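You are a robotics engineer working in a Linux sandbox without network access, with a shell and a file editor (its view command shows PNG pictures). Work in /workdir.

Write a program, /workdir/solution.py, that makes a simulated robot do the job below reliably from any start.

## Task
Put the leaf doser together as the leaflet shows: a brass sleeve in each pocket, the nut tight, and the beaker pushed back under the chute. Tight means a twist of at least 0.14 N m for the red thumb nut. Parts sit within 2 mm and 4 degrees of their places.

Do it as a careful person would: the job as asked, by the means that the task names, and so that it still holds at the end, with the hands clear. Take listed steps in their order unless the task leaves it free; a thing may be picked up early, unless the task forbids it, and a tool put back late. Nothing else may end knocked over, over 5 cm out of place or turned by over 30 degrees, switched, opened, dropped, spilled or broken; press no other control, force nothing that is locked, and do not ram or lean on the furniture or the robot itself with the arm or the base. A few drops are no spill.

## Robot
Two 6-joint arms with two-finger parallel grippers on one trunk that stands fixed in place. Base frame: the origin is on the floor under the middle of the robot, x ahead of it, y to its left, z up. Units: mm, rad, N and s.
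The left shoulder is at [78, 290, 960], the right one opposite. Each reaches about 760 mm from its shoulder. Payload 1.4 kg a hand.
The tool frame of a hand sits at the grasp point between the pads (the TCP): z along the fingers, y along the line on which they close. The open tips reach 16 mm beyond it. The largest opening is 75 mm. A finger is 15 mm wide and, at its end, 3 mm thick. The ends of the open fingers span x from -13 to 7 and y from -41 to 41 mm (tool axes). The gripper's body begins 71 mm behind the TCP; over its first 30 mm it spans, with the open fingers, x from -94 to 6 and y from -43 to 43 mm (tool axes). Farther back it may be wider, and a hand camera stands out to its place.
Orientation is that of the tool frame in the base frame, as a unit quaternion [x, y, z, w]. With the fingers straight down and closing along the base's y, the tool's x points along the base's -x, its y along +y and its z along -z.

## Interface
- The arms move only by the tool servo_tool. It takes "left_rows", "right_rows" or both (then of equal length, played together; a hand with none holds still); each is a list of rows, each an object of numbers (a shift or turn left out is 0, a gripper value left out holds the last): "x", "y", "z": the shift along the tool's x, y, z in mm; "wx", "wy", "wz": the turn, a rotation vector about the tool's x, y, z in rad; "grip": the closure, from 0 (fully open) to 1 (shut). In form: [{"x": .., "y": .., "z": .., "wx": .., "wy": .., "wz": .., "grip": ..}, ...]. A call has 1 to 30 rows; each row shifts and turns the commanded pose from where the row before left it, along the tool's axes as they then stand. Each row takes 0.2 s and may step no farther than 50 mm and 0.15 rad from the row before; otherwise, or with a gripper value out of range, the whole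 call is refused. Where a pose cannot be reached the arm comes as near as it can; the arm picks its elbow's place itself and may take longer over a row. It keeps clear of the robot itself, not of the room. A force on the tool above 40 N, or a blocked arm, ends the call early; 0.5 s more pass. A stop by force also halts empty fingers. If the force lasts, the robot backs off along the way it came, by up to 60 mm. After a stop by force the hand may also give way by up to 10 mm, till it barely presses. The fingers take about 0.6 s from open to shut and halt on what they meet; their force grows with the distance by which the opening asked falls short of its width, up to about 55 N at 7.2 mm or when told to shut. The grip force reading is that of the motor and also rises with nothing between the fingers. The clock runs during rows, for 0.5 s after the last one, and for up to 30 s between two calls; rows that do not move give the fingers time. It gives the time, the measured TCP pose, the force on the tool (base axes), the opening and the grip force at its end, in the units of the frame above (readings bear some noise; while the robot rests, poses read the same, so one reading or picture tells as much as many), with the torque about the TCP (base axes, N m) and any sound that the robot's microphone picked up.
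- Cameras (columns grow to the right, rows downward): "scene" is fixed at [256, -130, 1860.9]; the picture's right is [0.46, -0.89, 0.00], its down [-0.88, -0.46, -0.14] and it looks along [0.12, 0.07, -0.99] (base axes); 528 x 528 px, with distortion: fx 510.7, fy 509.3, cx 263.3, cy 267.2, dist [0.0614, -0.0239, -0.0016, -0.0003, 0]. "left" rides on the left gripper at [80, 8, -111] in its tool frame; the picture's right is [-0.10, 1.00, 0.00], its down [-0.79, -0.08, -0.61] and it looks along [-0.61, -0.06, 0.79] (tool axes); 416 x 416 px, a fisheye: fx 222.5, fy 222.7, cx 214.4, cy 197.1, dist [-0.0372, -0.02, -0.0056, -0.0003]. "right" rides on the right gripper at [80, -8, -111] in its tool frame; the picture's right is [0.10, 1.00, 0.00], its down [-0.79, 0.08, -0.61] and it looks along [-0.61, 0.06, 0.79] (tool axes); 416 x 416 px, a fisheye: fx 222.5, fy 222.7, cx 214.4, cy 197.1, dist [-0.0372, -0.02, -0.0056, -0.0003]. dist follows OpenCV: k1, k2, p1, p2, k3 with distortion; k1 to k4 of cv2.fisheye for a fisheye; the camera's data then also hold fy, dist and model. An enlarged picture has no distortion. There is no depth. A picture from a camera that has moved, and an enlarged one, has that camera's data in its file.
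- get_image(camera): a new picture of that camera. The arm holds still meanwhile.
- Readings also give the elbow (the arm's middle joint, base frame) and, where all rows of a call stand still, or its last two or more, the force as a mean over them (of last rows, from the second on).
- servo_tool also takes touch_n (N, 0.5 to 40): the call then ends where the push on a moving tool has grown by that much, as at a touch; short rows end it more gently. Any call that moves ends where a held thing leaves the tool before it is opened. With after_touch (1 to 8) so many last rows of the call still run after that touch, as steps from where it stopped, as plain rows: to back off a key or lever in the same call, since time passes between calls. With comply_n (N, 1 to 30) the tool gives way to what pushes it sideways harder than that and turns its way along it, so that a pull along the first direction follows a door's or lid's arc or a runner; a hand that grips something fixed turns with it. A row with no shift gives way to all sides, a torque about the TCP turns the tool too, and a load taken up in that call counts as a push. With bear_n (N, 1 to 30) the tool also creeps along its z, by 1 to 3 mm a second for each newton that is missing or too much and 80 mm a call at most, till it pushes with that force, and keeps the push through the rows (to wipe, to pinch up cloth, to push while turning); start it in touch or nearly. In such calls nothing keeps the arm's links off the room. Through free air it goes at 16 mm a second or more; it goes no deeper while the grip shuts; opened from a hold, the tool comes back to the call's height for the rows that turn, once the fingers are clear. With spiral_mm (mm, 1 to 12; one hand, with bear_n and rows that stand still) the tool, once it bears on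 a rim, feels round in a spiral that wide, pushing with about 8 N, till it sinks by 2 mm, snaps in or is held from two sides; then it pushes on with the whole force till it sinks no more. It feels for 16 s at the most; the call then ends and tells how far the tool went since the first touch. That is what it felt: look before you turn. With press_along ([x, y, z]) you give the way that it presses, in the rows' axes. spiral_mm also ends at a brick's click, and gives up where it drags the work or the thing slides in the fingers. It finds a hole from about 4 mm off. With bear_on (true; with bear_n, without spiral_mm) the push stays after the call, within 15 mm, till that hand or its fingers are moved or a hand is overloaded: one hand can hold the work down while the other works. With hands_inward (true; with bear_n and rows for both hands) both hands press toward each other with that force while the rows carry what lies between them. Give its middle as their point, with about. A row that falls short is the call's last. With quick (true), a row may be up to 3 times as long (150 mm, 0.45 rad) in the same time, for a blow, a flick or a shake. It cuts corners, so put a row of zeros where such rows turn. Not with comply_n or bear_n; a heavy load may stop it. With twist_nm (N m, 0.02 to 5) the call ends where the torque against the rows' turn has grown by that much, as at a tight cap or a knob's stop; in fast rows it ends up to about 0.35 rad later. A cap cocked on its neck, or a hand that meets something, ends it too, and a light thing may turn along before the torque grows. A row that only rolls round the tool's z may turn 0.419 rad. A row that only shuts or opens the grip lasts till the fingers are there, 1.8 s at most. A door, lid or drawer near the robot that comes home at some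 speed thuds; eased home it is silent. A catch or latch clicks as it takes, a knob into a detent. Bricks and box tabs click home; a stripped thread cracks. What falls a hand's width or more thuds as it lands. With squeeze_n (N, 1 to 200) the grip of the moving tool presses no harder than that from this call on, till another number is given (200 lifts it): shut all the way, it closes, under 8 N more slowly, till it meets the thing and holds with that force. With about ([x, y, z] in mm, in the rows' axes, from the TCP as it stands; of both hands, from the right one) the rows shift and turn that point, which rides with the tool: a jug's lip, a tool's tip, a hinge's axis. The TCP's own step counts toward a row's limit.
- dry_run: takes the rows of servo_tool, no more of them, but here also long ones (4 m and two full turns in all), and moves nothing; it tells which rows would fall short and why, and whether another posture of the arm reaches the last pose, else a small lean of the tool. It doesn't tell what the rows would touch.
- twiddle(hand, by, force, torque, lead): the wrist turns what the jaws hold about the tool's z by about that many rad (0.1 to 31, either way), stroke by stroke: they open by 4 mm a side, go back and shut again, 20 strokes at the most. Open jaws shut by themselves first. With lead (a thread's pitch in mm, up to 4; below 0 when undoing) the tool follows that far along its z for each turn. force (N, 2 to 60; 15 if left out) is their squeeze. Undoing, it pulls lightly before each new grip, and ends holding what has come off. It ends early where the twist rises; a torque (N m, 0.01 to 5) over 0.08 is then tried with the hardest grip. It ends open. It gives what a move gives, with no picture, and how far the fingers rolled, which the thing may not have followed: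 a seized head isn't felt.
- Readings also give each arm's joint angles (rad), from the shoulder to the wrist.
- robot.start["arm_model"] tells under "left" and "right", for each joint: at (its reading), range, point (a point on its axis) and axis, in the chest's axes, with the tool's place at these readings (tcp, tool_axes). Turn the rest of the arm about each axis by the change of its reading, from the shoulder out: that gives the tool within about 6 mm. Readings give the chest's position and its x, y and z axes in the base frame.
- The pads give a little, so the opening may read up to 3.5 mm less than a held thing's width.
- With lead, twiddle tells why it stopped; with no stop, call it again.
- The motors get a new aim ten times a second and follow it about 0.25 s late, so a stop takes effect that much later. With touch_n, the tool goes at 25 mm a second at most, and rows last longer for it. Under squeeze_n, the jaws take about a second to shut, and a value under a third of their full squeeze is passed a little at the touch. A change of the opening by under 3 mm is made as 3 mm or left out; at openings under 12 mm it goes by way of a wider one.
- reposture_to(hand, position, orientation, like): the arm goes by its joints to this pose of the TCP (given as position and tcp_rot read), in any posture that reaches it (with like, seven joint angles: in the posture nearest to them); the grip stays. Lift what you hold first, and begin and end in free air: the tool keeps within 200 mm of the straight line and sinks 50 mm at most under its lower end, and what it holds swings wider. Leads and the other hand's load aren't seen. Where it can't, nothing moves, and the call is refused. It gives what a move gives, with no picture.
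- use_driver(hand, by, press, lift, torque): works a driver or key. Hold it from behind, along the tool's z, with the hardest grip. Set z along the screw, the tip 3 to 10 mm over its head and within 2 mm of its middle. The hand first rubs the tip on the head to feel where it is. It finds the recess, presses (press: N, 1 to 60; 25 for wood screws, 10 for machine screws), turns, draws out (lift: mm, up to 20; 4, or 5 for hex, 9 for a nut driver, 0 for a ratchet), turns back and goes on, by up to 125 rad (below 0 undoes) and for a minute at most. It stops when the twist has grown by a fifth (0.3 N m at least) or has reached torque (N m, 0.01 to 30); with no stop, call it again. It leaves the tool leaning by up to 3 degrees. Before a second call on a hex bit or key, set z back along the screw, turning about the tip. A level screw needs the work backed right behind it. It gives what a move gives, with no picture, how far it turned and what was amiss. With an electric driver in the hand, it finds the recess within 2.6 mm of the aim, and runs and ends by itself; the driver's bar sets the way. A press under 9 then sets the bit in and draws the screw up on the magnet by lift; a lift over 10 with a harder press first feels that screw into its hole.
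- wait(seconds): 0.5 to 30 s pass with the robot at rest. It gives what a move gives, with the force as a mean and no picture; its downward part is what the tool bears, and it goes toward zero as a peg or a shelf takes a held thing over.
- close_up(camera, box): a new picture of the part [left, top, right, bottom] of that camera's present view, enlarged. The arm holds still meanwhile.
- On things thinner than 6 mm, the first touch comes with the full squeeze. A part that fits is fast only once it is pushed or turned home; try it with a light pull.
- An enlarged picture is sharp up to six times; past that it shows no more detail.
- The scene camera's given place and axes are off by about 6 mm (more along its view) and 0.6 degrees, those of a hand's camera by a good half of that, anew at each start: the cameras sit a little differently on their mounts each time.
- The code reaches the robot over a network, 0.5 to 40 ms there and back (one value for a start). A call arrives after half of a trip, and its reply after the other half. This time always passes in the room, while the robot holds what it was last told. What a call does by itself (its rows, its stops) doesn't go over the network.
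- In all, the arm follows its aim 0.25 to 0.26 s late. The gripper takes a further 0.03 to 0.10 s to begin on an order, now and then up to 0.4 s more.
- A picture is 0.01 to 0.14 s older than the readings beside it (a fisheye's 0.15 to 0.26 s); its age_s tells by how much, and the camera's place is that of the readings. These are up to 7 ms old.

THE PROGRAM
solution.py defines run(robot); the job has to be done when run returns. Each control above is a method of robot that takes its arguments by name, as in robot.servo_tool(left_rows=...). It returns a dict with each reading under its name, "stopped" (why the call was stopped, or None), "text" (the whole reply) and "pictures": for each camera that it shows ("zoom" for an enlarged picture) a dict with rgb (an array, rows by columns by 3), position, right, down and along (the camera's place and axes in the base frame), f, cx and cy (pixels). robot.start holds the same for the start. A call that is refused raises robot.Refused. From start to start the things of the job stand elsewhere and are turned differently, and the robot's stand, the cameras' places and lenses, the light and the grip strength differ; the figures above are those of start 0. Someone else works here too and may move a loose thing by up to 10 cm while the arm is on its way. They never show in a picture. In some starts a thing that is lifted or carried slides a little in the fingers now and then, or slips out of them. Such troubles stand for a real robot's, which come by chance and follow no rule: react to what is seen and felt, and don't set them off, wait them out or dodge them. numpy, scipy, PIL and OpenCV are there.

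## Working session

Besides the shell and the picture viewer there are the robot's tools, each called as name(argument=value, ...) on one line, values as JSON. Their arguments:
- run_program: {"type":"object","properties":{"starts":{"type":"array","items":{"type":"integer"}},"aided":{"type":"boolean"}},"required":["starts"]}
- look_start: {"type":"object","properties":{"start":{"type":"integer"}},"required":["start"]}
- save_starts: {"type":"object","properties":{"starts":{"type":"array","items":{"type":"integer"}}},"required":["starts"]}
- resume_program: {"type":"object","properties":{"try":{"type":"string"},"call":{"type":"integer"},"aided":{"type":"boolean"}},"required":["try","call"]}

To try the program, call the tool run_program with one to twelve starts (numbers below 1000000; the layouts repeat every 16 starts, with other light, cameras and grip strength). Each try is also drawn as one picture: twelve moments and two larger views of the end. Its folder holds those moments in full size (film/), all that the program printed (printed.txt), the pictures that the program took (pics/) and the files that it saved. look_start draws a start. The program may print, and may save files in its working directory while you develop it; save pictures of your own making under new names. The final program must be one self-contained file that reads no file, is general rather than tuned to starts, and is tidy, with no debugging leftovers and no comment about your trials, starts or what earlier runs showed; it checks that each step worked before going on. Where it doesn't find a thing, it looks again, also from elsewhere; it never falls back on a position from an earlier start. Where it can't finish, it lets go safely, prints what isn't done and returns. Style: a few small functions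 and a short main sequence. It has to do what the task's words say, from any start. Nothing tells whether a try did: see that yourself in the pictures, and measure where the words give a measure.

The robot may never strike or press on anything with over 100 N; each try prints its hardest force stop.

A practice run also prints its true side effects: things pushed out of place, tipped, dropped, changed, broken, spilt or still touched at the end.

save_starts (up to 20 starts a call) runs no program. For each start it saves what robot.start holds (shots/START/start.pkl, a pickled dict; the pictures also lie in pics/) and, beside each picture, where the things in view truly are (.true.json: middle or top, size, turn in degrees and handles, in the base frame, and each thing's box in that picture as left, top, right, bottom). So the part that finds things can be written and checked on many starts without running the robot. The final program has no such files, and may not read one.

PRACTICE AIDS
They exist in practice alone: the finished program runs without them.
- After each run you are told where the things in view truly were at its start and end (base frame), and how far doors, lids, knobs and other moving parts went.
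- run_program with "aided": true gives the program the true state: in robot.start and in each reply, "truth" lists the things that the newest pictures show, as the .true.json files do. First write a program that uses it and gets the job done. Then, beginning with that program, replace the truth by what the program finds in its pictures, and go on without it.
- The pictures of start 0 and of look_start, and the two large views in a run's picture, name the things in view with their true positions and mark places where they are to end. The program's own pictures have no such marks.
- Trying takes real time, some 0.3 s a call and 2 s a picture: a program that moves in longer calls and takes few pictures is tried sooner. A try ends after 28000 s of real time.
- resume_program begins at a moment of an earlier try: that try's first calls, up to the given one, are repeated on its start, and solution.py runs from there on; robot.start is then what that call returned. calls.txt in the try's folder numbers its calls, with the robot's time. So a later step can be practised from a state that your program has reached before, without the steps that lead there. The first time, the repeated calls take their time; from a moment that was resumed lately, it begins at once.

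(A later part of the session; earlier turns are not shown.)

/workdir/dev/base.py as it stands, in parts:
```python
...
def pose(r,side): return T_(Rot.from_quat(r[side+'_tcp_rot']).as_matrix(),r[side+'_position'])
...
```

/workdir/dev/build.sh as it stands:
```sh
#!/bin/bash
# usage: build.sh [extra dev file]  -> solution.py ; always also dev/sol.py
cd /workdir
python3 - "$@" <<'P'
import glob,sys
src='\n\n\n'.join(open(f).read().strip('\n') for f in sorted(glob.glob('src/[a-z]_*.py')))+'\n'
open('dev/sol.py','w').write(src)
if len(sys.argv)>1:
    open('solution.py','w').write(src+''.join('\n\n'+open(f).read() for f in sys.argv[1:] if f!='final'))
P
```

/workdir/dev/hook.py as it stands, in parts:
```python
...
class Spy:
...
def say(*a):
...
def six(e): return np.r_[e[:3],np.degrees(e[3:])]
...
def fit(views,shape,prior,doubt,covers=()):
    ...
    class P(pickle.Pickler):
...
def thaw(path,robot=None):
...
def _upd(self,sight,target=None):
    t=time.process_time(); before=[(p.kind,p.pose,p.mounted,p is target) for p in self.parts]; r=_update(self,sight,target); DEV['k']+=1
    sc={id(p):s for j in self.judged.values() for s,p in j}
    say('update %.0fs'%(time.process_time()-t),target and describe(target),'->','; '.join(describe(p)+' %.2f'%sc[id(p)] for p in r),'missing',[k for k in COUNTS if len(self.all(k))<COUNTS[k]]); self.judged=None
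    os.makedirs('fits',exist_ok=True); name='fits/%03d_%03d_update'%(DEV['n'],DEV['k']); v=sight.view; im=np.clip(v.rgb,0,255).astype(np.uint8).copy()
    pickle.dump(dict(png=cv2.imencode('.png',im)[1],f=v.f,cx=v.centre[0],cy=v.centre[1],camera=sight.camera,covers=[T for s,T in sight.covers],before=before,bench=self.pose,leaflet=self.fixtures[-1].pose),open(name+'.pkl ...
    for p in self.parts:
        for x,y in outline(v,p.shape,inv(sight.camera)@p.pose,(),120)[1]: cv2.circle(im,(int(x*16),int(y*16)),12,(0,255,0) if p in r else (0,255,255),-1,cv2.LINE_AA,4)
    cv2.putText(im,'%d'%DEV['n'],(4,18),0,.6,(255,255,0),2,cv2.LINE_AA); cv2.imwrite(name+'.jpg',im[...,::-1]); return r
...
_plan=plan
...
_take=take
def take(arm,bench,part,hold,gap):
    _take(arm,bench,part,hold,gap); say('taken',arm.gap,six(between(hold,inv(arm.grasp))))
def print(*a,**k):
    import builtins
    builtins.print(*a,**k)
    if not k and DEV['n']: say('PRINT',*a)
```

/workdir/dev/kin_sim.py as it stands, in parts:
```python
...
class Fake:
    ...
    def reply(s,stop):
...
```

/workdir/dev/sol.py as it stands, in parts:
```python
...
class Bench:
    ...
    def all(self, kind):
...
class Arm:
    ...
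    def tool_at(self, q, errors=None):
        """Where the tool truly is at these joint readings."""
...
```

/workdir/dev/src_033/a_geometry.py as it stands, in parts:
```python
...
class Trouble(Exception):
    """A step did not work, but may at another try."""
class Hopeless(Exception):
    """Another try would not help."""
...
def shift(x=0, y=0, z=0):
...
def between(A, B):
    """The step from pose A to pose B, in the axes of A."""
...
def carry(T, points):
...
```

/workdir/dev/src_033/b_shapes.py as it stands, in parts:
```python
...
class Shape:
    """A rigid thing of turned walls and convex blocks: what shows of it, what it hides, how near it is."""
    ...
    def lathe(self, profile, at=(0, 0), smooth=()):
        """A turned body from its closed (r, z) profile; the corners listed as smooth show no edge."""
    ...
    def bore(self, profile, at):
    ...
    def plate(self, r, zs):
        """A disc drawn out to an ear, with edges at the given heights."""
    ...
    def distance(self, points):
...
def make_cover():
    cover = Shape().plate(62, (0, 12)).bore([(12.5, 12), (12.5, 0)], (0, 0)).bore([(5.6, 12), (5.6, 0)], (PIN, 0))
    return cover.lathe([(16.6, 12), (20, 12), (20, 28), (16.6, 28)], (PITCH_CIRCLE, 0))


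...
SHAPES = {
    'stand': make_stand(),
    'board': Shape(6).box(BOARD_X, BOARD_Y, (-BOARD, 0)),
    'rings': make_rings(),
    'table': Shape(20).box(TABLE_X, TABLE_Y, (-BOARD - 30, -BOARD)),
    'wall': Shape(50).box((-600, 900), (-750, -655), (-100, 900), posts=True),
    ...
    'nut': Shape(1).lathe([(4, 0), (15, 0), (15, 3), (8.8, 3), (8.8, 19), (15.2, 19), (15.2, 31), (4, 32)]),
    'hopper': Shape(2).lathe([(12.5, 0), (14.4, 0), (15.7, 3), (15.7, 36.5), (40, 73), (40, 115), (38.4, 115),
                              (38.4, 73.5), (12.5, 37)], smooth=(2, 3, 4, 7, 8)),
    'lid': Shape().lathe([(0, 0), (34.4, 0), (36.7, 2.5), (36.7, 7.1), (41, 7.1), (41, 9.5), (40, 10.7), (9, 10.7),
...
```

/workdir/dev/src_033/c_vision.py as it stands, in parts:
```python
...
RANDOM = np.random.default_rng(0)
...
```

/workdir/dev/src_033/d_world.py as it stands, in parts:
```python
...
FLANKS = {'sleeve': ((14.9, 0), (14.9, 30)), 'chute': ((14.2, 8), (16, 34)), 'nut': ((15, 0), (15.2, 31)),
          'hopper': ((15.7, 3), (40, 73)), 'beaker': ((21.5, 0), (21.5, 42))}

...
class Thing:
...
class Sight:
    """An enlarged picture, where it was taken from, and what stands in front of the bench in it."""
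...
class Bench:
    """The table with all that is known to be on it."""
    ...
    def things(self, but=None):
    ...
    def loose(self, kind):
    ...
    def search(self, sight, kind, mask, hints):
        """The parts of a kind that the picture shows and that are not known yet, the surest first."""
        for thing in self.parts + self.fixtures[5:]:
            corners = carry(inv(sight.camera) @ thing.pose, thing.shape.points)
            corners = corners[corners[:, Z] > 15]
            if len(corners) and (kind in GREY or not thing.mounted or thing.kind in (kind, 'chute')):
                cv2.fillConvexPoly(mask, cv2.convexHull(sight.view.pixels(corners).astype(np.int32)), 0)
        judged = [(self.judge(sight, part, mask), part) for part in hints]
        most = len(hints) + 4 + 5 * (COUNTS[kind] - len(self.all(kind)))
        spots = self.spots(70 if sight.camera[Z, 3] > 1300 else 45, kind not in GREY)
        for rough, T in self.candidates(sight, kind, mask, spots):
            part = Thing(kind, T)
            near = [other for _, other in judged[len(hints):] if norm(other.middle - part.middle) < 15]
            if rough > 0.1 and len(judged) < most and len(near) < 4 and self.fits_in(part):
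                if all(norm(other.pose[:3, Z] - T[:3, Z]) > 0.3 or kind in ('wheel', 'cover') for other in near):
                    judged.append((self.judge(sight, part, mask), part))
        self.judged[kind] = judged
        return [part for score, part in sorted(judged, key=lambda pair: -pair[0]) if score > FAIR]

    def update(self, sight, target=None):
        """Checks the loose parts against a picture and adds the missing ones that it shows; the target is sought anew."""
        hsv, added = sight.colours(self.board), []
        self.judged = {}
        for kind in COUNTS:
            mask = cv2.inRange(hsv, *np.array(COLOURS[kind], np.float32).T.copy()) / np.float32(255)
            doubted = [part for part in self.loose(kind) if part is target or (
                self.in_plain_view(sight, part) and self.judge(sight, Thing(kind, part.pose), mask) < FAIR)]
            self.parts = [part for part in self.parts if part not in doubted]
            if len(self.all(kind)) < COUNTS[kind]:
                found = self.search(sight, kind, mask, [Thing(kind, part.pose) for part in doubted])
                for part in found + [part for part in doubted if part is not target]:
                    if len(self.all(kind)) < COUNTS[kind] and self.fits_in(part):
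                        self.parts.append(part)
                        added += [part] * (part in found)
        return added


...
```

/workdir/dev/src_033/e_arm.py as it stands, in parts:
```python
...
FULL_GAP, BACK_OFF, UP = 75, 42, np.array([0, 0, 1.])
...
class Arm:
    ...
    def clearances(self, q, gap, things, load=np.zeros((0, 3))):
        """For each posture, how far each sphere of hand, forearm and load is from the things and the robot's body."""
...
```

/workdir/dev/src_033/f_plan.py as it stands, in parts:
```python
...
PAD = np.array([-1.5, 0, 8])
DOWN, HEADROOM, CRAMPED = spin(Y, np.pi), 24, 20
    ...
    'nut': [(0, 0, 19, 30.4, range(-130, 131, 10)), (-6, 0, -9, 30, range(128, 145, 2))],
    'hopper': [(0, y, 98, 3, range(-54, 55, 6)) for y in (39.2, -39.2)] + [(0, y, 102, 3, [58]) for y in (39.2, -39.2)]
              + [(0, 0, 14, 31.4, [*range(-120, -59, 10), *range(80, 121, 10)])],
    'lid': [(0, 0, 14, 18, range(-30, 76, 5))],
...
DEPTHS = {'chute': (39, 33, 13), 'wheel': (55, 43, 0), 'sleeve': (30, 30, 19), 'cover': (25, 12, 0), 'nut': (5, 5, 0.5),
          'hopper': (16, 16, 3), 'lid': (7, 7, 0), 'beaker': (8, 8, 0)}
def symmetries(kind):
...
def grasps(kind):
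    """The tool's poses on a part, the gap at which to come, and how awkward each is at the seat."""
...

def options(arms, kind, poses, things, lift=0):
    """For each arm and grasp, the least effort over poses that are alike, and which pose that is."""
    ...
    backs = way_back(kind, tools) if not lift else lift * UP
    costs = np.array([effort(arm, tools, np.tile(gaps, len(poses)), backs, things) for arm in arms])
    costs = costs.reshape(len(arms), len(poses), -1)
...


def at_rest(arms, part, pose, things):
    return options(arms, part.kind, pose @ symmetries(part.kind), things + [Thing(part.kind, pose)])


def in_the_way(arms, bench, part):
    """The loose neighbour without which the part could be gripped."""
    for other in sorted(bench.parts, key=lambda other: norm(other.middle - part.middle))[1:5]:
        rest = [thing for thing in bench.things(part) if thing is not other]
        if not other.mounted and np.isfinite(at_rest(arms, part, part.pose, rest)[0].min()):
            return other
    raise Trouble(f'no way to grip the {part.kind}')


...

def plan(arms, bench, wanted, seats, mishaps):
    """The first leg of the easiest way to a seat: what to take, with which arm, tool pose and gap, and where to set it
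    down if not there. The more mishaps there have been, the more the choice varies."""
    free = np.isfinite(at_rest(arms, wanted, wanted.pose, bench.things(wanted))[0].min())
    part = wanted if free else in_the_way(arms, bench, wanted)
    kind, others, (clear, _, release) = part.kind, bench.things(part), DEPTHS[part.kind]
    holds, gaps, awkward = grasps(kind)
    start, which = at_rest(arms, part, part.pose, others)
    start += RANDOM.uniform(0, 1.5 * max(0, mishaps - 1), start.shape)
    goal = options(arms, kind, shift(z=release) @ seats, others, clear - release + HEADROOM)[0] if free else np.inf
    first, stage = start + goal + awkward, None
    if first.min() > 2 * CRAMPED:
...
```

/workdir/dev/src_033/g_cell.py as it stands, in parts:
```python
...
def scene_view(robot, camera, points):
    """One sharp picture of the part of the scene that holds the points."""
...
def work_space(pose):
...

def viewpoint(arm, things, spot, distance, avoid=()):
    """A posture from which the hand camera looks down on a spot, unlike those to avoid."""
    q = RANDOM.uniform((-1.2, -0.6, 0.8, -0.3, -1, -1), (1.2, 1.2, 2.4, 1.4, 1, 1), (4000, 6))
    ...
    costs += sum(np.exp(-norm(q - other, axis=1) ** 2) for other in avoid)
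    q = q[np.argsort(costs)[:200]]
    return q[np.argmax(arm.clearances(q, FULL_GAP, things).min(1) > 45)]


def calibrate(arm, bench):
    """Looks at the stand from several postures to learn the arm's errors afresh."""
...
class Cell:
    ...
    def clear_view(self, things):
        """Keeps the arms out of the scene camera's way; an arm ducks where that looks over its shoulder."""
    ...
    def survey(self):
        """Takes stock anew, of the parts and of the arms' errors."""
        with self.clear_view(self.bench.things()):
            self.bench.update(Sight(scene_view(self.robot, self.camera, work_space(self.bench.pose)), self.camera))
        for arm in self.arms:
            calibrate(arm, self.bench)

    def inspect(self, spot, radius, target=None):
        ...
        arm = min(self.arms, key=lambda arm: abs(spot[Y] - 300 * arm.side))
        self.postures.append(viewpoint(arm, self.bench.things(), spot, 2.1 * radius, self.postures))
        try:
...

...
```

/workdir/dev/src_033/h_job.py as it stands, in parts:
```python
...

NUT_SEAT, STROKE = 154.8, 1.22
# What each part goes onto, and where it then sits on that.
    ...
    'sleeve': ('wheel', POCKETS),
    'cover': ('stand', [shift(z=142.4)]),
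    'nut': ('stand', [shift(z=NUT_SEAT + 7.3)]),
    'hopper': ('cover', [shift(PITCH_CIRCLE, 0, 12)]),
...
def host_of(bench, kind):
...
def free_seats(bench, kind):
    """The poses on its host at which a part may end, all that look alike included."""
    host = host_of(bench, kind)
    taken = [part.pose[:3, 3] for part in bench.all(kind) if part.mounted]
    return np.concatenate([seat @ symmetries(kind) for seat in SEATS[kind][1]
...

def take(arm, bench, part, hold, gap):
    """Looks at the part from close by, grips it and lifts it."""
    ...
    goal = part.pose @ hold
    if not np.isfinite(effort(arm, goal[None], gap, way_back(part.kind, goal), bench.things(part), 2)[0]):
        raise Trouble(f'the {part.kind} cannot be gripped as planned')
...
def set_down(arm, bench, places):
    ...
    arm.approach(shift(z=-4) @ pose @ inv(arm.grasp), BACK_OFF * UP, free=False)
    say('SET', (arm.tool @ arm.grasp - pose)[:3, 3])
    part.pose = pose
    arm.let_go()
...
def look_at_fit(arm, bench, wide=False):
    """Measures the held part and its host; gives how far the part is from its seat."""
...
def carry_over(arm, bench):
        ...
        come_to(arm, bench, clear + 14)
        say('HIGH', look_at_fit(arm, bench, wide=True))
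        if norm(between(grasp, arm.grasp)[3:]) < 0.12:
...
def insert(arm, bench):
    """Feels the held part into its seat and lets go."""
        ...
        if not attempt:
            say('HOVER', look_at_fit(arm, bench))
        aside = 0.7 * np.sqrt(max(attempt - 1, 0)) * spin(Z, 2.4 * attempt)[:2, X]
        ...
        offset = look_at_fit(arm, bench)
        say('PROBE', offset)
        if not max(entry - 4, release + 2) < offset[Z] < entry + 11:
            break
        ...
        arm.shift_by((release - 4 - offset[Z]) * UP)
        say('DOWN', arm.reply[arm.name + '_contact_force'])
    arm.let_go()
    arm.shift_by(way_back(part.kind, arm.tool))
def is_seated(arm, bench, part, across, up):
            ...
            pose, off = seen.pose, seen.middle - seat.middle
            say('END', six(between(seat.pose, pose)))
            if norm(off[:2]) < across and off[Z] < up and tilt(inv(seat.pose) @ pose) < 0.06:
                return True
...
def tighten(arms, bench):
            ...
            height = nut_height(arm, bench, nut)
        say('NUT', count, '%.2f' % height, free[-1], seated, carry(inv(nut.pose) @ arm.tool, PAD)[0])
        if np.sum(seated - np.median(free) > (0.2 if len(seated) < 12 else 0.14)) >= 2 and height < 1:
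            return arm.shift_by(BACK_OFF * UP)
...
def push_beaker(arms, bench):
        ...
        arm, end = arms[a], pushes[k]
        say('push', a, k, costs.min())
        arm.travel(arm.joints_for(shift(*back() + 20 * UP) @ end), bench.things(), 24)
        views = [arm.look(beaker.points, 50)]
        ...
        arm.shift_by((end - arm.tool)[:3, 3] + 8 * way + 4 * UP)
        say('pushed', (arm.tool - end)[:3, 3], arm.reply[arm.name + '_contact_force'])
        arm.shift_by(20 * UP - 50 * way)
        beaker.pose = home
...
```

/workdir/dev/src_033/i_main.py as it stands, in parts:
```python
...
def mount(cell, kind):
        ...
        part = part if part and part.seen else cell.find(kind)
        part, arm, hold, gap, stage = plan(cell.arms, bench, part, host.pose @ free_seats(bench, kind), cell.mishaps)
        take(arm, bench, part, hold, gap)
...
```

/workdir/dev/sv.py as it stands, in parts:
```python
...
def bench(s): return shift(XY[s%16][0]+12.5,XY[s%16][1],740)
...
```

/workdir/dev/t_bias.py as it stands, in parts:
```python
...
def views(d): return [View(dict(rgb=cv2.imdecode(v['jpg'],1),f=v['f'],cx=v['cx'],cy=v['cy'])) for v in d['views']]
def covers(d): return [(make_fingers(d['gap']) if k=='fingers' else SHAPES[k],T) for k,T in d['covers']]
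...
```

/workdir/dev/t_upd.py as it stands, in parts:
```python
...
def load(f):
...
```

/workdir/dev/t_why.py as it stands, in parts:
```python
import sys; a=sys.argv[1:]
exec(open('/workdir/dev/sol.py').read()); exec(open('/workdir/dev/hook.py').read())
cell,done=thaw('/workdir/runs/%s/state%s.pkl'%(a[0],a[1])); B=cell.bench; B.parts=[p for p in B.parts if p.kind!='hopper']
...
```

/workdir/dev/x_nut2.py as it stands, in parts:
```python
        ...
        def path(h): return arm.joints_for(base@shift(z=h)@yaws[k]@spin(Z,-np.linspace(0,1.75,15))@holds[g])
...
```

```bash
cd /workdir; cat > /tmp/e1.py <<'E'
import sys; sys.path.insert(0,'dev'); from ed import sub
# shapes
sub('b',"""    'hopper': Shape(2).lathe([(12.5, 0), (14.4, 0), (15.7, 3), (15.7, 36.5), (40, 73), (40, 115), (38.4, 115),
                              (38.4, 73.5), (12.5, 37)], smooth=(2, 3, 4, 7, 8)),""",
"""    'hopper': Shape(2).lathe([(12.5, 0), (13.7, 0), (15, 3), (15, 36), (40, 75), (40, 115), (38.6, 115), (38.6, 75.5),
                              (12.5, 36.5)], smooth=(2, 3, 4, 7, 8)),""")
sub('b',"plate(62, (0, 12)).bore([(12.5, 12), (12.5, 0)], (0, 0))","plate(62.4, (0, 12)).bore([(12.4, 12), (12.4, 0)], (0, 0))")
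sub('b',"[(16.6, 12), (20, 12), (20, 28), (16.6, 28)]","[(16.5, 12), (20, 12), (20, 28), (16.5, 28)]")
sub('d',"'hopper': ((15.7, 3), (40, 73))","'hopper': ((15, 3), (40, 75))")
sub('f',"""[(0, y, 98, 3, range(-54, 55, 6)) for y in (39.2, -39.2)] + [(0, y, 102, 3, [58]) for y in (39.2, -39.2)]
              + [(0, 0, 14, 31.4,""","""[(0, y, 98, 3, range(-54, 55, 6)) for y in (39.3, -39.3)] + [(0, y, 102, 3, [58]) for y in (39.3, -39.3)]
              + [(0, 0, 14, 30,""")
# debugging out of the source
sub('d',"        self.judged[kind] = judged\n","")
sub('d',"        self.judged = {}\n","")
sub('h',"    say('SET', (arm.tool @ arm.grasp - pose)[:3, 3])\n","")
sub('h',"say('HIGH', look_at_fit(arm, bench, wide=True))","look_at_fit(arm, bench, wide=True)")
sub('h',"say('HOVER', look_at_fit(arm, bench))","look_at_fit(arm, bench)")
sub('h',"        say('PROBE', offset)\n","")
sub('h',"        say('DOWN', arm.reply[arm.name + '_contact_force'])\n","")
sub('h',"            say('END', six(between(seat.pose, pose)))\n","")
sub('h',"        say('NUT', count, '%.2f' % height, free[-1], seated, carry(inv(nut.pose) @ arm.tool, PAD)[0])\n","")
sub('h',"        say('push', a, k, costs.min())\n","")
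sub('h',"        say('pushed', (arm.tool - end)[:3, 3], arm.reply[arm.name + '_contact_force'])\n","")
# the nut goes by the cover
sub('h',"'nut': ('stand', [shift(z=NUT_SEAT + 7.3)]),","'nut': ('cover', [shift(z=NUT_SEAT - COVER_SEAT + 7.3)]),")
sub('h',"'cover': ('stand', [shift(z=142.4)]),","'cover': ('stand', [shift(z=COVER_SEAT)]),")
sub('h',"NUT_SEAT, STROKE = 154.8, 1.22","COVER_SEAT, NUT_SEAT, STROKE = 142.4, 154.8, 1.22")
# leeway
sub('f',"def options(arms, kind, poses, things, lift=0):","def options(arms, kind, poses, things, leeway, lift=0):")
sub('f',"np.tile(gaps, len(poses)), backs, things) for","np.tile(gaps, len(poses)), backs, things, leeway) for")
sub('f',"""def at_rest(arms, part, pose, things):
    return options(arms, part.kind, pose @ symmetries(part.kind), things + [Thing(part.kind, pose)])""",
"""def at_rest(arms, part, pose, things, leeway=0):
    return options(arms, part.kind, pose @ symmetries(part.kind), things + [Thing(part.kind, pose)], leeway)""")
sub('f','''def in_the_way(arms, bench, part):
    """The loose neighbour without which the part could be gripped."""
    for other in sorted(bench.parts, key=lambda other: norm(other.middle - part.middle))[1:5]:
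        rest = [thing for thing in bench.things(part) if thing is not other]
        if not other.mounted and np.isfinite(at_rest(arms, part, part.pose, rest)[0].min()):
            return other
    raise Trouble(f'no way to grip the {part.kind}')
''','''def first_to_take(arms, bench, part, leeway):
    """The part itself if it can be gripped, or else the loose neighbour without which it could."""
    for other in sorted(bench.parts, key=lambda other: norm(other.middle - part.middle))[:5]:
        rest = [thing for thing in bench.things(part) if thing is not other]
        if not other.mounted and np.isfinite(at_rest(arms, part, part.pose, rest, leeway)[0].min()):
            return other
    raise Trouble(f'no way to grip the {part.kind}')
''')
sub('f','''def plan(arms, bench, wanted, seats, mishaps):
    """The first leg of the easiest way to a seat: what to take, with which arm, tool pose and gap, and where to set it
    down if not there. The more mishaps there have been, the more the choice varies."""
    free = np.isfinite(at_rest(arms, wanted, wanted.pose, bench.things(wanted))[0].min())
    part = wanted if free else in_the_way(arms, bench, wanted)
    kind, others, (clear, _, release) = part.kind, bench.things(part), DEPTHS[part.kind]
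    holds, gaps, awkward = grasps(kind)
    start, which = at_rest(arms, part, part.pose, others)
    start += RANDOM.uniform(0, 1.5 * max(0, mishaps - 1), start.shape)
    goal = options(arms, kind, shift(z=release) @ seats, others, clear - release + HEADROOM)[0] if free else np.inf
''','''def plan(arms, bench, wanted, seats, leeway):
    """The first leg of the easiest way to a seat: what to take, with which arm, tool pose and gap, and where to set it
    down if not there. The more leeway there is, the tighter the grasp may be and the more the choice varies."""
    part = first_to_take(arms, bench, wanted, leeway)
    free, kind, others, (clear, _, release) = part is wanted, part.kind, bench.things(part), DEPTHS[part.kind]
    holds, gaps, awkward = grasps(kind)
    start, which = at_rest(arms, part, part.pose, others, leeway)
    start += RANDOM.uniform(0, leeway ** 2, start.shape)
    goal = options(arms, kind, shift(z=release) @ seats, others, 0, clear - release + HEADROOM)[0] if free else np.inf
''')
sub('h',"def take(arm, bench, part, hold, gap):","def take(arm, bench, part, hold, gap, leeway):")
sub('h',"bench.things(part), 2)[0]):","bench.things(part), leeway + 2)[0]):")
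sub('i',"""        host = host_of(bench, kind)
        part = part if""","""        host, leeway = host_of(bench, kind), min(0.6 * cell.mishaps, 3)
        part = part if""")
sub('i',"free_seats(bench, kind), cell.mishaps)","free_seats(bench, kind), leeway)")
sub('i',"take(arm, bench, part, hold, gap)","take(arm, bench, part, hold, gap, leeway)")
# lines of sight
sub('g','''def viewpoint(arm, things, spot, distance, avoid=()):
    """A posture from which the hand camera looks down on a spot, unlike those to avoid."""''',
'''def viewpoint(arm, things, spot, distance, avoid=(), screens=()):
    """A posture, unlike those to avoid, from which the hand camera looks down on a spot past the screens."""''')
sub('g','''    q = q[np.argsort(costs)[:200]]
    return q[np.argmax(arm.clearances(q, FULL_GAP, things).min(1) > 45)]''',
'''    k = np.argsort(costs)[:200]
    lines = spot - np.multiply.outer(np.linspace(0.1, 0.7, 13), rays[k])
    costs = costs[k] + sum(1 - (thing.distance(lines).min(0) / 25).clip(0, 1) for thing in screens)
    return q[k][np.argmin(costs + 100 * (arm.clearances(q[k], FULL_GAP, things).min(1) < 45))]''')
sub('g',"self.postures.append(viewpoint(arm, self.bench.things(), spot, 2.1 * radius, self.postures))",
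"""screens = self.bench.things(target) if target else ()
        self.postures.append(viewpoint(arm, self.bench.things(), spot, 2.1 * radius, self.postures, screens))""")
sub('g','''        """Takes stock anew, of the parts and of the arms' errors."""
        with self.clear_view(self.bench.things()):
            self.bench.update(Sight(scene_view(self.robot, self.camera, work_space(self.bench.pose)), self.camera))
        for arm in self.arms:
            calibrate(arm, self.bench)
''','''        """Takes stock anew, of the parts and of the arms' errors; gives the parts found."""
        with self.clear_view(self.bench.things()):
            view = scene_view(self.robot, self.camera, work_space(self.bench.pose))
        found = self.bench.update(Sight(view, self.camera))
        for arm in self.arms:
            calibrate(arm, self.bench)
        return found
''')
E
python3 /tmp/e1.py; sed -n '/def find(self/,$p' src/g_cell.py
```

```text
    def find(self, kind):
        """A loose part of this kind that has just been seen from close by."""
        bench, self.postures = self.bench, []
        sweep = carry(bench.pose, SWEEP)
        for spot in [None, *sweep, None, *sweep, None]:
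            for part in sorted(bench.loose(kind), key=lambda part: abs(np.sin(tilt(part.pose))) + part.middle[X] / 1000):
                found = [other for other in self.inspect(part.middle, 125, part) if other.kind == kind]
                if found:
                    return found[0]
            self.survey() if spot is None else self.inspect(spot, 170)
        raise Hopeless(f'the {kind} is nowhere to be seen')
```

```bash
cd /workdir; cat > /tmp/e2.py <<'E'
import sys; sys.path.insert(0,'dev'); from ed import sub
sub('g','''errors; gives the parts found."""''','''errors."""''')
sub('g',"        found = self.bench.update(Sight(view, self.camera))\n","        self.bench.update(Sight(view, self.camera))\n")
sub('g',"""            calibrate(arm, self.bench)
        return found
""","""            calibrate(arm, self.bench)
""")
sub('g',"""        raise Hopeless(f'the {kind} is nowhere to be seen')""","""        if not bench.loose(kind):
            raise Hopeless(f'the {kind} is nowhere to be seen')
        return bench.loose(kind)[0]""")
sub('g','''"""A loose part of this kind that has just been seen from close by."""''','''"""A loose part of this kind that has just been seen, from close by if that can be done."""''')
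s=open('dev/hook.py').read()
s=s.replace("""    sc={id(p):s for j in self.judged.values() for s,p in j}\n""","").replace("sc[id(p)]","p.score").replace("; self.judged=None","")
s=s.replace("def take(arm,bench,part,hold,gap):\n    _take(arm,bench,part,hold,gap)","def take(arm,bench,part,hold,gap,lw):\n    _take(arm,bench,part,hold,gap,lw)")
s=s.replace("def print(*a,**k):","""_judge=Bench.judge
def _jd(self,sight,part,mask):
    part.score=_judge(self,sight,part,mask); return part.score
Bench.judge=_jd
def _log(name,fmt):
    f=globals()[name]
    def g(*a,**k):
        r=f(*a,**k); say(*fmt(r,*a,**k)); return r
    globals()[name]=g
_log('look_at_fit',lambda r,arm,bench,wide=False:('HIGH' if wide else 'LOOK',r))
_log('is_seated',lambda r,arm,bench,part,*a:('END',part.kind,r))
_log('nut_height',lambda r,*a:('NUT %.2f'%r,))
_log('twist',lambda r,arm,axis,sq:('twist',sq,r))
_log('set_down',lambda r,*a:('SET',))
def print(*a,**k):""")
open('dev/hook.py','w').write(s)
E
python3 /tmp/e2.py; dev/build.sh; export OMP_NUM_THREADS=1; cat dev/t_why.py; cat > dev/t_nuth.py <<'E'
__name__='x'; exec(open('/workdir/dev/t_bias.py').read())
for run in sorted(glob.glob('/workdir/runs/033_*')):
    H=[]
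    L=[l.split() for l in open(run+'/log.txt') if ' NUT ' in l][-6:]
    for l in L:
        F=sorted(glob.glob(run+'/fits/%03d_*.pkl'%int(l[0])))
        if len(F)!=2: continue
        Cs=[]
        for f in F:
            d=pickle.load(open(f,'rb')); Cs.append((d['C'],fit(views(d),SHAPES[d['kind']],d['prior'],d['doubt'],covers(d))[0]))
        H.append([(inv(Cs[0][i])@Cs[1][i])[2,3]-12.4 for i in (0,1)])
    if H: print(run[14:],np.mean(H,0),np.std(H,0))
E
python3 dev/t_nuth.py; python3 dev/t_bias.py
```

```text
import sys; a=sys.argv[1:]
exec(open('/workdir/dev/sol.py').read()); exec(open('/workdir/dev/hook.py').read())
cell,done=thaw('/workdir/runs/%s/state%s.pkl'%(a[0],a[1])); B=cell.bench; B.parts=[p for p in B.parts if p.kind!='hopper']
part=B.loose('nut')[0]; arm=cell.arms[1]; print(describe(part),B.pose[:3,3],'errors',arm.errors[:6]*1000,arm.errors[18:])
holds,gaps,awk=grasps('nut'); S=symmetries('nut'); tools=((part.pose@S)[:,None]@holds).reshape(-1,4,4); G=np.tile(gaps,len(S))
q0=arm.joints_for(tools); q1=arm.joints_for(shift(z=42)@tools); sl=np.minimum(slack(q0),slack(q1)); things=B.things(part)+[Thing('nut',part.pose)]
rows=[]
for k in np.flatnonzero(sl>-.02):
    R=[(arm.clearances(q0[k][None],G[k:k+1],[t])[0]+.2*arm.radii) for t in things]; j=np.argmin([r.min() for r in R]); i=R[j].argmin()
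    rows.append((min(sl[k]*100-3,R[j].min()),'hold %d sym %d slack %.3f q %s room %.1f %s sphere %s z-axis %s'%(k%len(holds),k//len(holds),sl[k],q0[k].round(2).tolist(),R[j].min(),things[j].kind,arm.hand[min(i,len(arm.hand)-1),:4].round(),tools[k][:3,2].round(2).tolist())))
for r in sorted(rows,reverse=True)[:10]: print(r[1])
033_start72 [0.35 0.45] [0.27 0.27]
033_start81 [0.17 0.17] [0.15 0.14]
033_start900 [0.25 0.25] [0.18 0.18]
033_start901 [0.43 0.45] [0.28 0.3 ]
033_start905 [0.35 0.33] [0.29 0.28]
033_start91 [0.18 0.16] [0.1 0.1]
033_start919 [0.38 0.36] [0.28 0.28]
chute 14 away,left,up,along,dist,elev,lean,az [ -0.17   0.19  -0.04  -0.01 175.63  37.34  -0.56 -18.32] sd [0.28 0.27 0.33 0.37]
wheel 14 away,left,up,along,dist,elev,lean,az [  0.64   0.25   0.27   0.45 163.65  30.87   0.11 -44.57] sd [0.34 0.16 0.22 0.36]
cover 14 away,left,up,along,dist,elev,lean,az [ -0.62   0.17   1.32  -1.21 142.94  31.82   0.05  50.55] sd [0.27 0.54 0.5  0.43]
hopper 11 away,left,up,along,dist,elev,lean,az [  2.63   0.41  -1.74   3.19 201.45  28.96   0.87  31.12] sd [0.18 0.31 0.36 0.3 ]
lid 11 away,left,up,along,dist,elev,lean,az [  0.65   0.11  -0.29   0.68 154.46  18.84   0.47  21.96] sd [0.24 0.26 0.74 0.43]
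```

```bash
cd /workdir; dev/build.sh dev/hook.py dev/x_job.py; python3 -m pyflakes dev/sol.py 2>&1 | head; grep -n "say(\|six(" dev/sol.py; export OMP_NUM_THREADS=1; cat > /tmp/t.py <<'E'
exec(open('/workdir/dev/sol.py').read()); exec(open('/workdir/dev/hook.py').read())
import os; os.chdir('/tmp')
cell,done=thaw('/workdir/runs/033_start90/state249.pkl'); B=cell.bench
for p in B.parts: p.shape=SHAPES[p.kind]
nut=B.loose('nut')[0]; host=host_of(B,'nut')
for lw in (0,.6,1.2,3):
    try: r=_plan(cell.arms,B,nut,host.pose@free_seats(B,'nut'),lw); print(lw,r[0].kind,r[1].name,r[3],r[4] is not None)
    except Trouble as t: print(lw,t)
arm=cell.arms[1]; P=[]
for i in range(3):
    t=time.time(); P.append(viewpoint(arm,B.things(),nut.middle,260,P,B.things(nut))); print((arm.tool_at(P[-1])@arm.mount)[:3,3],time.time()-t)
print(nut.middle,B.all('hopper')[0].middle)
E
python3 /tmp/t.py
```

```text
python3.13: No module named pyflakes
0 no way to grip the nut
0.6 hopper right 25 True
1.2 hopper right 25 True
3 hopper right 25 True
[ 577.9 -206.7  937.6] 0.055806636810302734
[ 531.4 -427.6  966.1] 0.05394148826599121
[ 478.2 -473.2  908.1] 0.053977251052856445
[ 752.9 -357.8  745.2] [ 653.8 -346.9  797.6]
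```

run_program(starts=[106,98,99,102,108,109,110,111], aided=true)

```text
start 106: the program crashed; ended at 2112 s after 749 calls; force stops 0; side effects: doser hopper is still touched; picture: runs/034_start106/film.png
truly, at the start (base frame, mm): copper chute middle [500.0, 113.0, 759.0], turned 172.0 degrees; dosing wheel middle [691.0, 175.0, 761.0], turned -51.0 degrees; brass dosing sleeve middle [511.0, 174.0, 755.0], turned 148.0 degrees; brass dosing sleeve middle [542.0, 224.0, 755.0], turned -7.0 degrees; brass dosing sleeve middle [618.0, 346.0, 745.0], turned 142.0 degrees; brass dosing sleeve middle [525.0, 356.0, 745.0], turned 64.0 degrees; brass dosing sleeve middle [549.0, 275.0, 755.0], turned -94.0 degrees; wheel cover middle [647.0, -232.0, 754.0], turned -98.0 degrees; steel hopper middle [665.0, -350.0, 797.0], turned -90.0 degrees; hopper lid middle [511.0, -403.0, 754.0], turned 68.0 degrees; catch beaker middle [521.0, -260.0, 761.0], turned -90.0 degrees; red thumb nut middle [764.0, -361.0, 745.0], turned -82.0 degrees
truly, at the end (base frame, mm): copper chute middle [578.0, -60.0, 832.0], turned 153.0 degrees; dosing wheel middle [618.0, -59.0, 873.0], turned -95.0 degrees; brass dosing sleeve middle [588.0, -33.0, 867.0], turned 125.0 degrees; brass dosing sleeve middle [658.0, -62.0, 867.0], turned 156.0 degrees; brass dosing sleeve middle [584.0, -80.0, 867.0], turned 45.0 degrees; wheel cover middle [630.0, -59.0, 896.0], turned -90.0 degrees; steel hopper middle [624.0, -529.0, 796.0], turned 149.0 degrees; hopper lid middle [520.0, -409.0, 754.0], turned 68.0 degrees; catch beaker middle [522.0, -260.0, 761.0], turned -90.0 degrees; red thumb nut middle [618.0, -60.0, 911.0], turned -127.0 degrees; leaf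 doser leaflet middle [914.0, -195.0, 863.0], turned -81.0 degrees; doser stand middle [605.0, -60.0, 824.0], turned -90.0 degrees; doser board middle [616.0, -60.0, 745.0], turned -90.0 degrees
the hopper cannot be put there as it is held
the hopper cannot be put there as it is held
the hopper cannot be put there as it is held
the hopper cannot be put there as it is held
the hopper cannot be put there as it is held
out of reach
the hopper cannot be put there as it is held
the hopper cannot be put there as it is held
the hopper is not in the fingers
the hopper cannot be put there as it is held
Traceback (most recent call last):
  File "solution.py", line 1748, in run
    persist(cell,action)
    ~~~~~~~^^^^^^^^^^^^^
  File "solution.py", line 1610, in persist
    raise Hopeless('that went wrong too often')
<run_path>.Hopeless: that went wrong too often

start 98: the program ran to its end; ended at 1212 s after 456 calls; force stops 0; side effects: none; picture: runs/034_start98/film.png
truly, at the start (base frame, mm): copper chute middle [390.0, 225.0, 759.0], turned -90.0 degrees; dosing wheel middle [499.0, 262.0, 761.0], turned -73.0 degrees; brass dosing sleeve middle [377.0, 310.0, 755.0], turned 40.0 degrees; brass dosing sleeve middle [396.0, 396.0, 755.0], turned 35.0 degrees; brass dosing sleeve middle [603.0, 397.0, 745.0], turned 81.0 degrees; brass dosing sleeve middle [510.0, 474.0, 745.0], turned -165.0 degrees; brass dosing sleeve middle [434.0, 484.0, 744.0], turned 178.0 degrees; wheel cover middle [540.0, -109.0, 754.0], turned -114.0 degrees; steel hopper middle [533.0, -324.0, 762.0], turned 9.0 degrees; hopper lid middle [336.0, -261.0, 752.0], turned -132.0 degrees; catch beaker middle [334.0, -92.0, 758.0], turned 52.0 degrees; red thumb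 nut middle [408.0, -120.0, 756.0], turned -53.0 degrees; doser stand middle [455.0, 90.0, 824.0], turned -90.0 degrees; doser board middle [465.0, 90.0, 745.0], turned -90.0 degrees
truly, at the end (base frame, mm): copper chute middle [427.0, 90.0, 832.0], turned -59.0 degrees; dosing wheel middle [468.0, 90.0, 873.0], turned -89.0 degrees; brass dosing sleeve middle [435.0, 113.0, 867.0], turned -45.0 degrees; brass dosing sleeve middle [479.0, 128.0, 867.0], turned -63.0 degrees; brass dosing sleeve middle [508.0, 89.0, 867.0], turned 67.0 degrees; brass dosing sleeve middle [436.0, 65.0, 867.0], turned 112.0 degrees; brass dosing sleeve middle [481.0, 52.0, 867.0], turned 123.0 degrees; wheel cover middle [480.0, 90.0, 896.0], turned -91.0 degrees; steel hopper middle [508.0, 89.0, 952.0], turned 111.0 degrees; hopper lid middle [508.0, 89.0, 1017.0], turned -111.0 degrees; catch beaker middle [428.0, 89.0, 775.0], turned 141.0 degrees; red thumb nut middle [467.0, 90.0, 911.0], turned -34.0 degrees
DONE

start 99: the program ran to its end; ended at 1476 s after 561 calls; force stops 0; side effects: none; picture: runs/034_start99/film.png
truly, at the start (base frame, mm): copper chute middle [452.0, 105.0, 759.0], turned 38.0 degrees; dosing wheel middle [692.0, 158.0, 760.0], turned 177.0 degrees; brass dosing sleeve middle [480.0, 190.0, 755.0], turned -90.0 degrees; brass dosing sleeve middle [576.0, 241.0, 755.0], turned 114.0 degrees; brass dosing sleeve middle [476.0, 366.0, 745.0], turned 134.0 degrees; brass dosing sleeve middle [648.0, 366.0, 745.0], turned 178.0 degrees; brass dosing sleeve middle [578.0, 321.0, 755.0], turned 13.0 degrees; wheel cover middle [650.0, -201.0, 754.0], turned -130.0 degrees; steel hopper middle [595.0, -369.0, 797.0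], turned 60.0 degrees; hopper lid middle [458.0, -332.0, 754.0], turned 26.0 degrees; catch beaker middle [471.0, -210.0, 761.0], turned -90.0 degrees; red thumb nut middle [512.0, -153.0, 756.0], turned 18.0 degrees; doser stand middle [555.0, -10.0, 824.0], turned -90.0 degrees; doser board middle [565.0, -10.0, 745.0], turned -90.0 degrees
truly, at the end (base frame, mm): copper chute middle [528.0, -9.0, 832.0], turned 68.0 degrees; dosing wheel middle [569.0, -9.0, 873.0], turned 127.0 degrees; brass dosing sleeve middle [580.0, 29.0, 867.0], turned -107.0 degrees; brass dosing sleeve middle [536.0, -34.0, 867.0], turned 93.0 degrees; brass dosing sleeve middle [537.0, 14.0, 867.0], turned 29.0 degrees; wheel cover middle [580.0, -9.0, 896.0], turned -91.0 degrees; steel hopper middle [608.0, -9.0, 952.0], turned 100.0 degrees; hopper lid middle [607.0, -10.0, 1017.0], turned 96.0 degrees; catch beaker middle [529.0, -10.0, 775.0], turned -103.0 degrees; red thumb nut middle [568.0, -9.0, 911.0], turned -14.0 degrees
the nut does not go in
the hopper is not in the fingers
DONE

start 102: the program ran to its end; ended at 1291 s after 483 calls; force stops 0; side effects: none; picture: runs/034_start102/film.png
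truly, at the start (base frame, mm): copper chute middle [440.0, 175.0, 759.0], turned -90.0 degrees; dosing wheel middle [625.0, 200.0, 761.0], turned -170.0 degrees; brass dosing sleeve middle [515.0, 204.0, 755.0], turned -55.0 degrees; brass dosing sleeve middle [481.0, 295.0, 755.0], turned 135.0 degrees; brass dosing sleeve middle [548.0, 434.0, 745.0], turned -71.0 degrees; brass dosing sleeve middle [436.0, 460.0, 745.0], turned 6.0 degrees; brass dosing sleeve middle [603.0, 346.0, 755.0], turned 3.0 degrees; wheel cover middle [547.0, -132.0, 754.0], turned -98.0 degrees; steel hopper middle [572.0, -286.0, 797.0], turned 70.0 degrees; hopper lid middle [431.0, -315.0, 754.0], turned 62.0 degrees; catch beaker middle [383.0, -156.0, 758.0], turned 143.0 degrees; red thumb nut middle [355.0, -77.0, 745.0], turned 87.0 degrees; doser stand middle [505.0, 40.0, 824.0], turned -90.0 degrees; doser board middle [515.0, 40.0, 745.0], turned -90.0 degrees
truly, at the end (base frame, mm): copper chute middle [478.0, 40.0, 832.0], turned -61.0 degrees; dosing wheel middle [517.0, 40.0, 873.0], turned -162.0 degrees; brass dosing sleeve middle [485.0, 16.0, 867.0], turned -60.0 degrees; brass dosing sleeve middle [530.0, 79.0, 867.0], turned 85.0 degrees; brass dosing sleeve middle [557.0, 40.0, 867.0], turned -111.0 degrees; brass dosing sleeve middle [485.0, 64.0, 867.0], turned -80.0 degrees; brass dosing sleeve middle [530.0, 2.0, 867.0], turned -59.0 degrees; wheel cover middle [530.0, 40.0, 896.0], turned -91.0 degrees; steel hopper middle [557.0, 40.0, 952.0], turned 161.0 degrees; hopper lid middle [558.0, 40.0, 1017.0], turned 142.0 degrees; catch beaker middle [478.0, 40.0, 775.0], turned 71.0 degrees; red thumb nut middle [517.0, 40.0, 911.0], turned 2.0 degrees
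the hopper is not in the fingers
DONE

start 108: the program ran to its end; ended at 1470 s after 539 calls; force stops 0; side effects: none; picture: runs/034_start108/film.png
truly, at the start (base frame, mm): copper chute middle [352.0, 333.0, 744.0], turned 82.0 degrees; dosing wheel middle [550.0, 240.0, 761.0], turned -90.0 degrees; brass dosing sleeve middle [442.0, 230.0, 755.0], turned -76.0 degrees; brass dosing sleeve middle [481.0, 445.0, 745.0], turned -171.0 degrees; brass dosing sleeve middle [614.0, 429.0, 745.0], turned -44.0 degrees; brass dosing sleeve middle [538.0, 353.0, 755.0], turned 116.0 degrees; brass dosing sleeve middle [615.0, 344.0, 755.0], turned 119.0 degrees; wheel cover middle [547.0, -132.0, 754.0], turned -98.0 degrees; steel hopper middle [601.0, -374.0, 762.0], turned -103.0 degrees; hopper lid middle [390.0, -289.0, 754.0], turned 36.0 degrees; catch beaker middle [405.0, -150.0, 761.0], turned -122.0 degrees; red thumb nut middle [423.0, -70.0, 756.0], turned -15.0 degrees; doser stand middle [505.0, 40.0, 824.0], turned -90.0 degrees; doser board middle [515.0, 40.0, 745.0], turned -90.0 degrees
truly, at the end (base frame, mm): copper chute middle [478.0, 39.0, 832.0], turned 59.0 degrees; dosing wheel middle [518.0, 39.0, 873.0], turned -91.0 degrees; brass dosing sleeve middle [486.0, 64.0, 867.0], turned -72.0 degrees; brass dosing sleeve middle [532.0, 77.0, 867.0], turned 112.0 degrees; brass dosing sleeve middle [558.0, 39.0, 867.0], turned -69.0 degrees; brass dosing sleeve middle [486.0, 16.0, 867.0], turned 81.0 degrees; brass dosing sleeve middle [531.0, 1.0, 867.0], turned 56.0 degrees; wheel cover middle [530.0, 38.0, 896.0], turned -90.0 degrees; steel hopper middle [558.0, 38.0, 952.0], turned -35.0 degrees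; hopper lid middle [559.0, 38.0, 1017.0], turned 55.0 degrees; catch beaker middle [479.0, 40.0, 775.0], turned -167.0 degrees; red thumb nut middle [518.0, 40.0, 911.0], turned -25.0 degrees
the wheel is not where it was
the nut does not go in
DONE

start 109: the program ran to its end; ended at 1165 s after 457 calls; force stops 0; side effects: none; picture: runs/034_start109/film.png
truly, at the start (base frame, mm): copper chute middle [440.0, 125.0, 759.0], turned -90.0 degrees; dosing wheel middle [571.0, 169.0, 761.0], turned 72.0 degrees; brass dosing sleeve middle [443.0, 176.0, 755.0], turned 17.0 degrees; brass dosing sleeve middle [436.0, 401.0, 745.0], turned -6.0 degrees; brass dosing sleeve middle [421.0, 339.0, 755.0], turned -40.0 degrees; brass dosing sleeve middle [566.0, 372.0, 745.0], turned 24.0 degrees; brass dosing sleeve middle [507.0, 386.0, 745.0], turned -9.0 degrees; wheel cover middle [547.0, -182.0, 754.0], turned -98.0 degrees; steel hopper middle [597.0, -344.0, 797.0], turned 0.0 degrees; hopper lid middle [443.0, -310.0, 754.0], turned -90.0 degrees; catch beaker middle [421.0, -210.0, 761.0], turned -90.0 degrees; red thumb nut middle [402.0, -149.0, 756.0], turned 37.0 degrees
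truly, at the end (base frame, mm): copper chute middle [477.0, -9.0, 832.0], turned -50.0 degrees; dosing wheel middle [518.0, -10.0, 873.0], turned 56.0 degrees; brass dosing sleeve middle [486.0, -34.0, 867.0], turned 30.0 degrees; brass dosing sleeve middle [532.0, -47.0, 867.0], turned -47.0 degrees; brass dosing sleeve middle [530.0, 29.0, 867.0], turned -20.0 degrees; brass dosing sleeve middle [558.0, -9.0, 867.0], turned -69.0 degrees; wheel cover middle [530.0, -9.0, 896.0], turned -90.0 degrees; steel hopper middle [558.0, -9.0, 952.0], turned 44.0 degrees; hopper lid middle [558.0, -9.0, 1017.0], turned -80.0 degrees; catch beaker middle [478.0, -10.0, 775.0], turned -118.0 degrees; red thumb nut middle [517.0, -10.0, 911.0], turned 86.0 degrees
DONE

start 110: the program ran to its end; ended at 1149 s after 437 calls; force stops 0; side effects: none; picture: runs/034_start110/film.png
truly, at the start (base frame, mm): copper chute middle [299.0, 140.0, 744.0], turned 91.0 degrees; dosing wheel middle [558.0, 172.0, 761.0], turned 59.0 degrees; brass dosing sleeve middle [426.0, 126.0, 755.0], turned -81.0 degrees; brass dosing sleeve middle [568.0, 317.0, 745.0], turned 31.0 degrees; brass dosing sleeve middle [492.0, 336.0, 745.0], turned 4.0 degrees; brass dosing sleeve middle [393.0, 295.0, 755.0], turned 44.0 degrees; brass dosing sleeve middle [370.0, 213.0, 755.0], turned 73.0 degrees; wheel cover middle [497.0, -232.0, 754.0], turned -98.0 degrees; steel hopper middle [474.0, -360.0, 797.0], turned 5.0 degrees; hopper lid middle [364.0, -394.0, 754.0], turned -114.0 degrees; catch beaker middle [371.0, -260.0, 761.0], turned -90.0 degrees; red thumb nut middle [375.0, -185.0, 756.0], turned -90.0 degrees; doser stand middle [455.0, -60.0, 824.0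], turned -90.0 degrees; doser board middle [465.0, -60.0, 745.0], turned -90.0 degrees
truly, at the end (base frame, mm): copper chute middle [427.0, -60.0, 832.0], turned -155.0 degrees; dosing wheel middle [468.0, -59.0, 873.0], turned 54.0 degrees; brass dosing sleeve middle [481.0, -21.0, 867.0], turned -79.0 degrees; brass dosing sleeve middle [508.0, -58.0, 867.0], turned -65.0 degrees; brass dosing sleeve middle [435.0, -82.0, 867.0], turned 59.0 degrees; brass dosing sleeve middle [436.0, -36.0, 867.0], turned 96.0 degrees; wheel cover middle [480.0, -59.0, 896.0], turned -91.0 degrees; steel hopper middle [507.0, -60.0, 952.0], turned 52.0 degrees; hopper lid middle [508.0, -59.0, 1017.0], turned -14.0 degrees; catch beaker middle [428.0, -60.0, 775.0], turned -154.0 degrees; red thumb nut middle [467.0, -60.0, 911.0], turned -129.0 degrees
DONE

start 111: the program ran to its end; ended at 1162 s after 449 calls; force stops 0; side effects: none; picture: runs/034_start111/film.png
truly, at the start (base frame, mm): copper chute middle [440.0, 75.0, 759.0], turned -90.0 degrees; dosing wheel middle [550.0, 140.0, 761.0], turned -90.0 degrees; brass dosing sleeve middle [430.0, 140.0, 755.0], turned -90.0 degrees; brass dosing sleeve middle [430.0, 202.0, 755.0], turned -90.0 degrees; brass dosing sleeve middle [454.0, 361.0, 745.0], turned -19.0 degrees; brass dosing sleeve middle [572.0, 272.0, 755.0], turned 88.0 degrees; brass dosing sleeve middle [657.0, 207.0, 745.0], turned -122.0 degrees; wheel cover middle [547.0, -232.0, 754.0], turned -98.0 degrees; steel hopper middle [629.0, -360.0, 797.0], turned 178.0 degrees; hopper lid middle [430.0, -387.0, 754.0], turned -46.0 degrees; catch beaker middle [416.0, -245.0, 761.0], turned -139.0 degrees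; red thumb nut middle [425.0, -185.0, 756.0], turned -90.0 degrees
truly, at the end (base frame, mm): copper chute middle [478.0, -60.0, 832.0], turned -111.0 degrees; dosing wheel middle [518.0, -60.0, 873.0], turned -92.0 degrees; brass dosing sleeve middle [487.0, -35.0, 867.0], turned -57.0 degrees; brass dosing sleeve middle [533.0, -22.0, 867.0], turned -91.0 degrees; brass dosing sleeve middle [485.0, -82.0, 867.0], turned -56.0 degrees; wheel cover middle [530.0, -59.0, 896.0], turned -91.0 degrees; steel hopper middle [557.0, -60.0, 952.0], turned -151.0 degrees; hopper lid middle [557.0, -60.0, 1017.0], turned -36.0 degrees; catch beaker middle [478.0, -59.0, 775.0], turned -179.0 degrees; red thumb nut middle [517.0, -60.0, 911.0], turned -139.0 degrees
DONE
```

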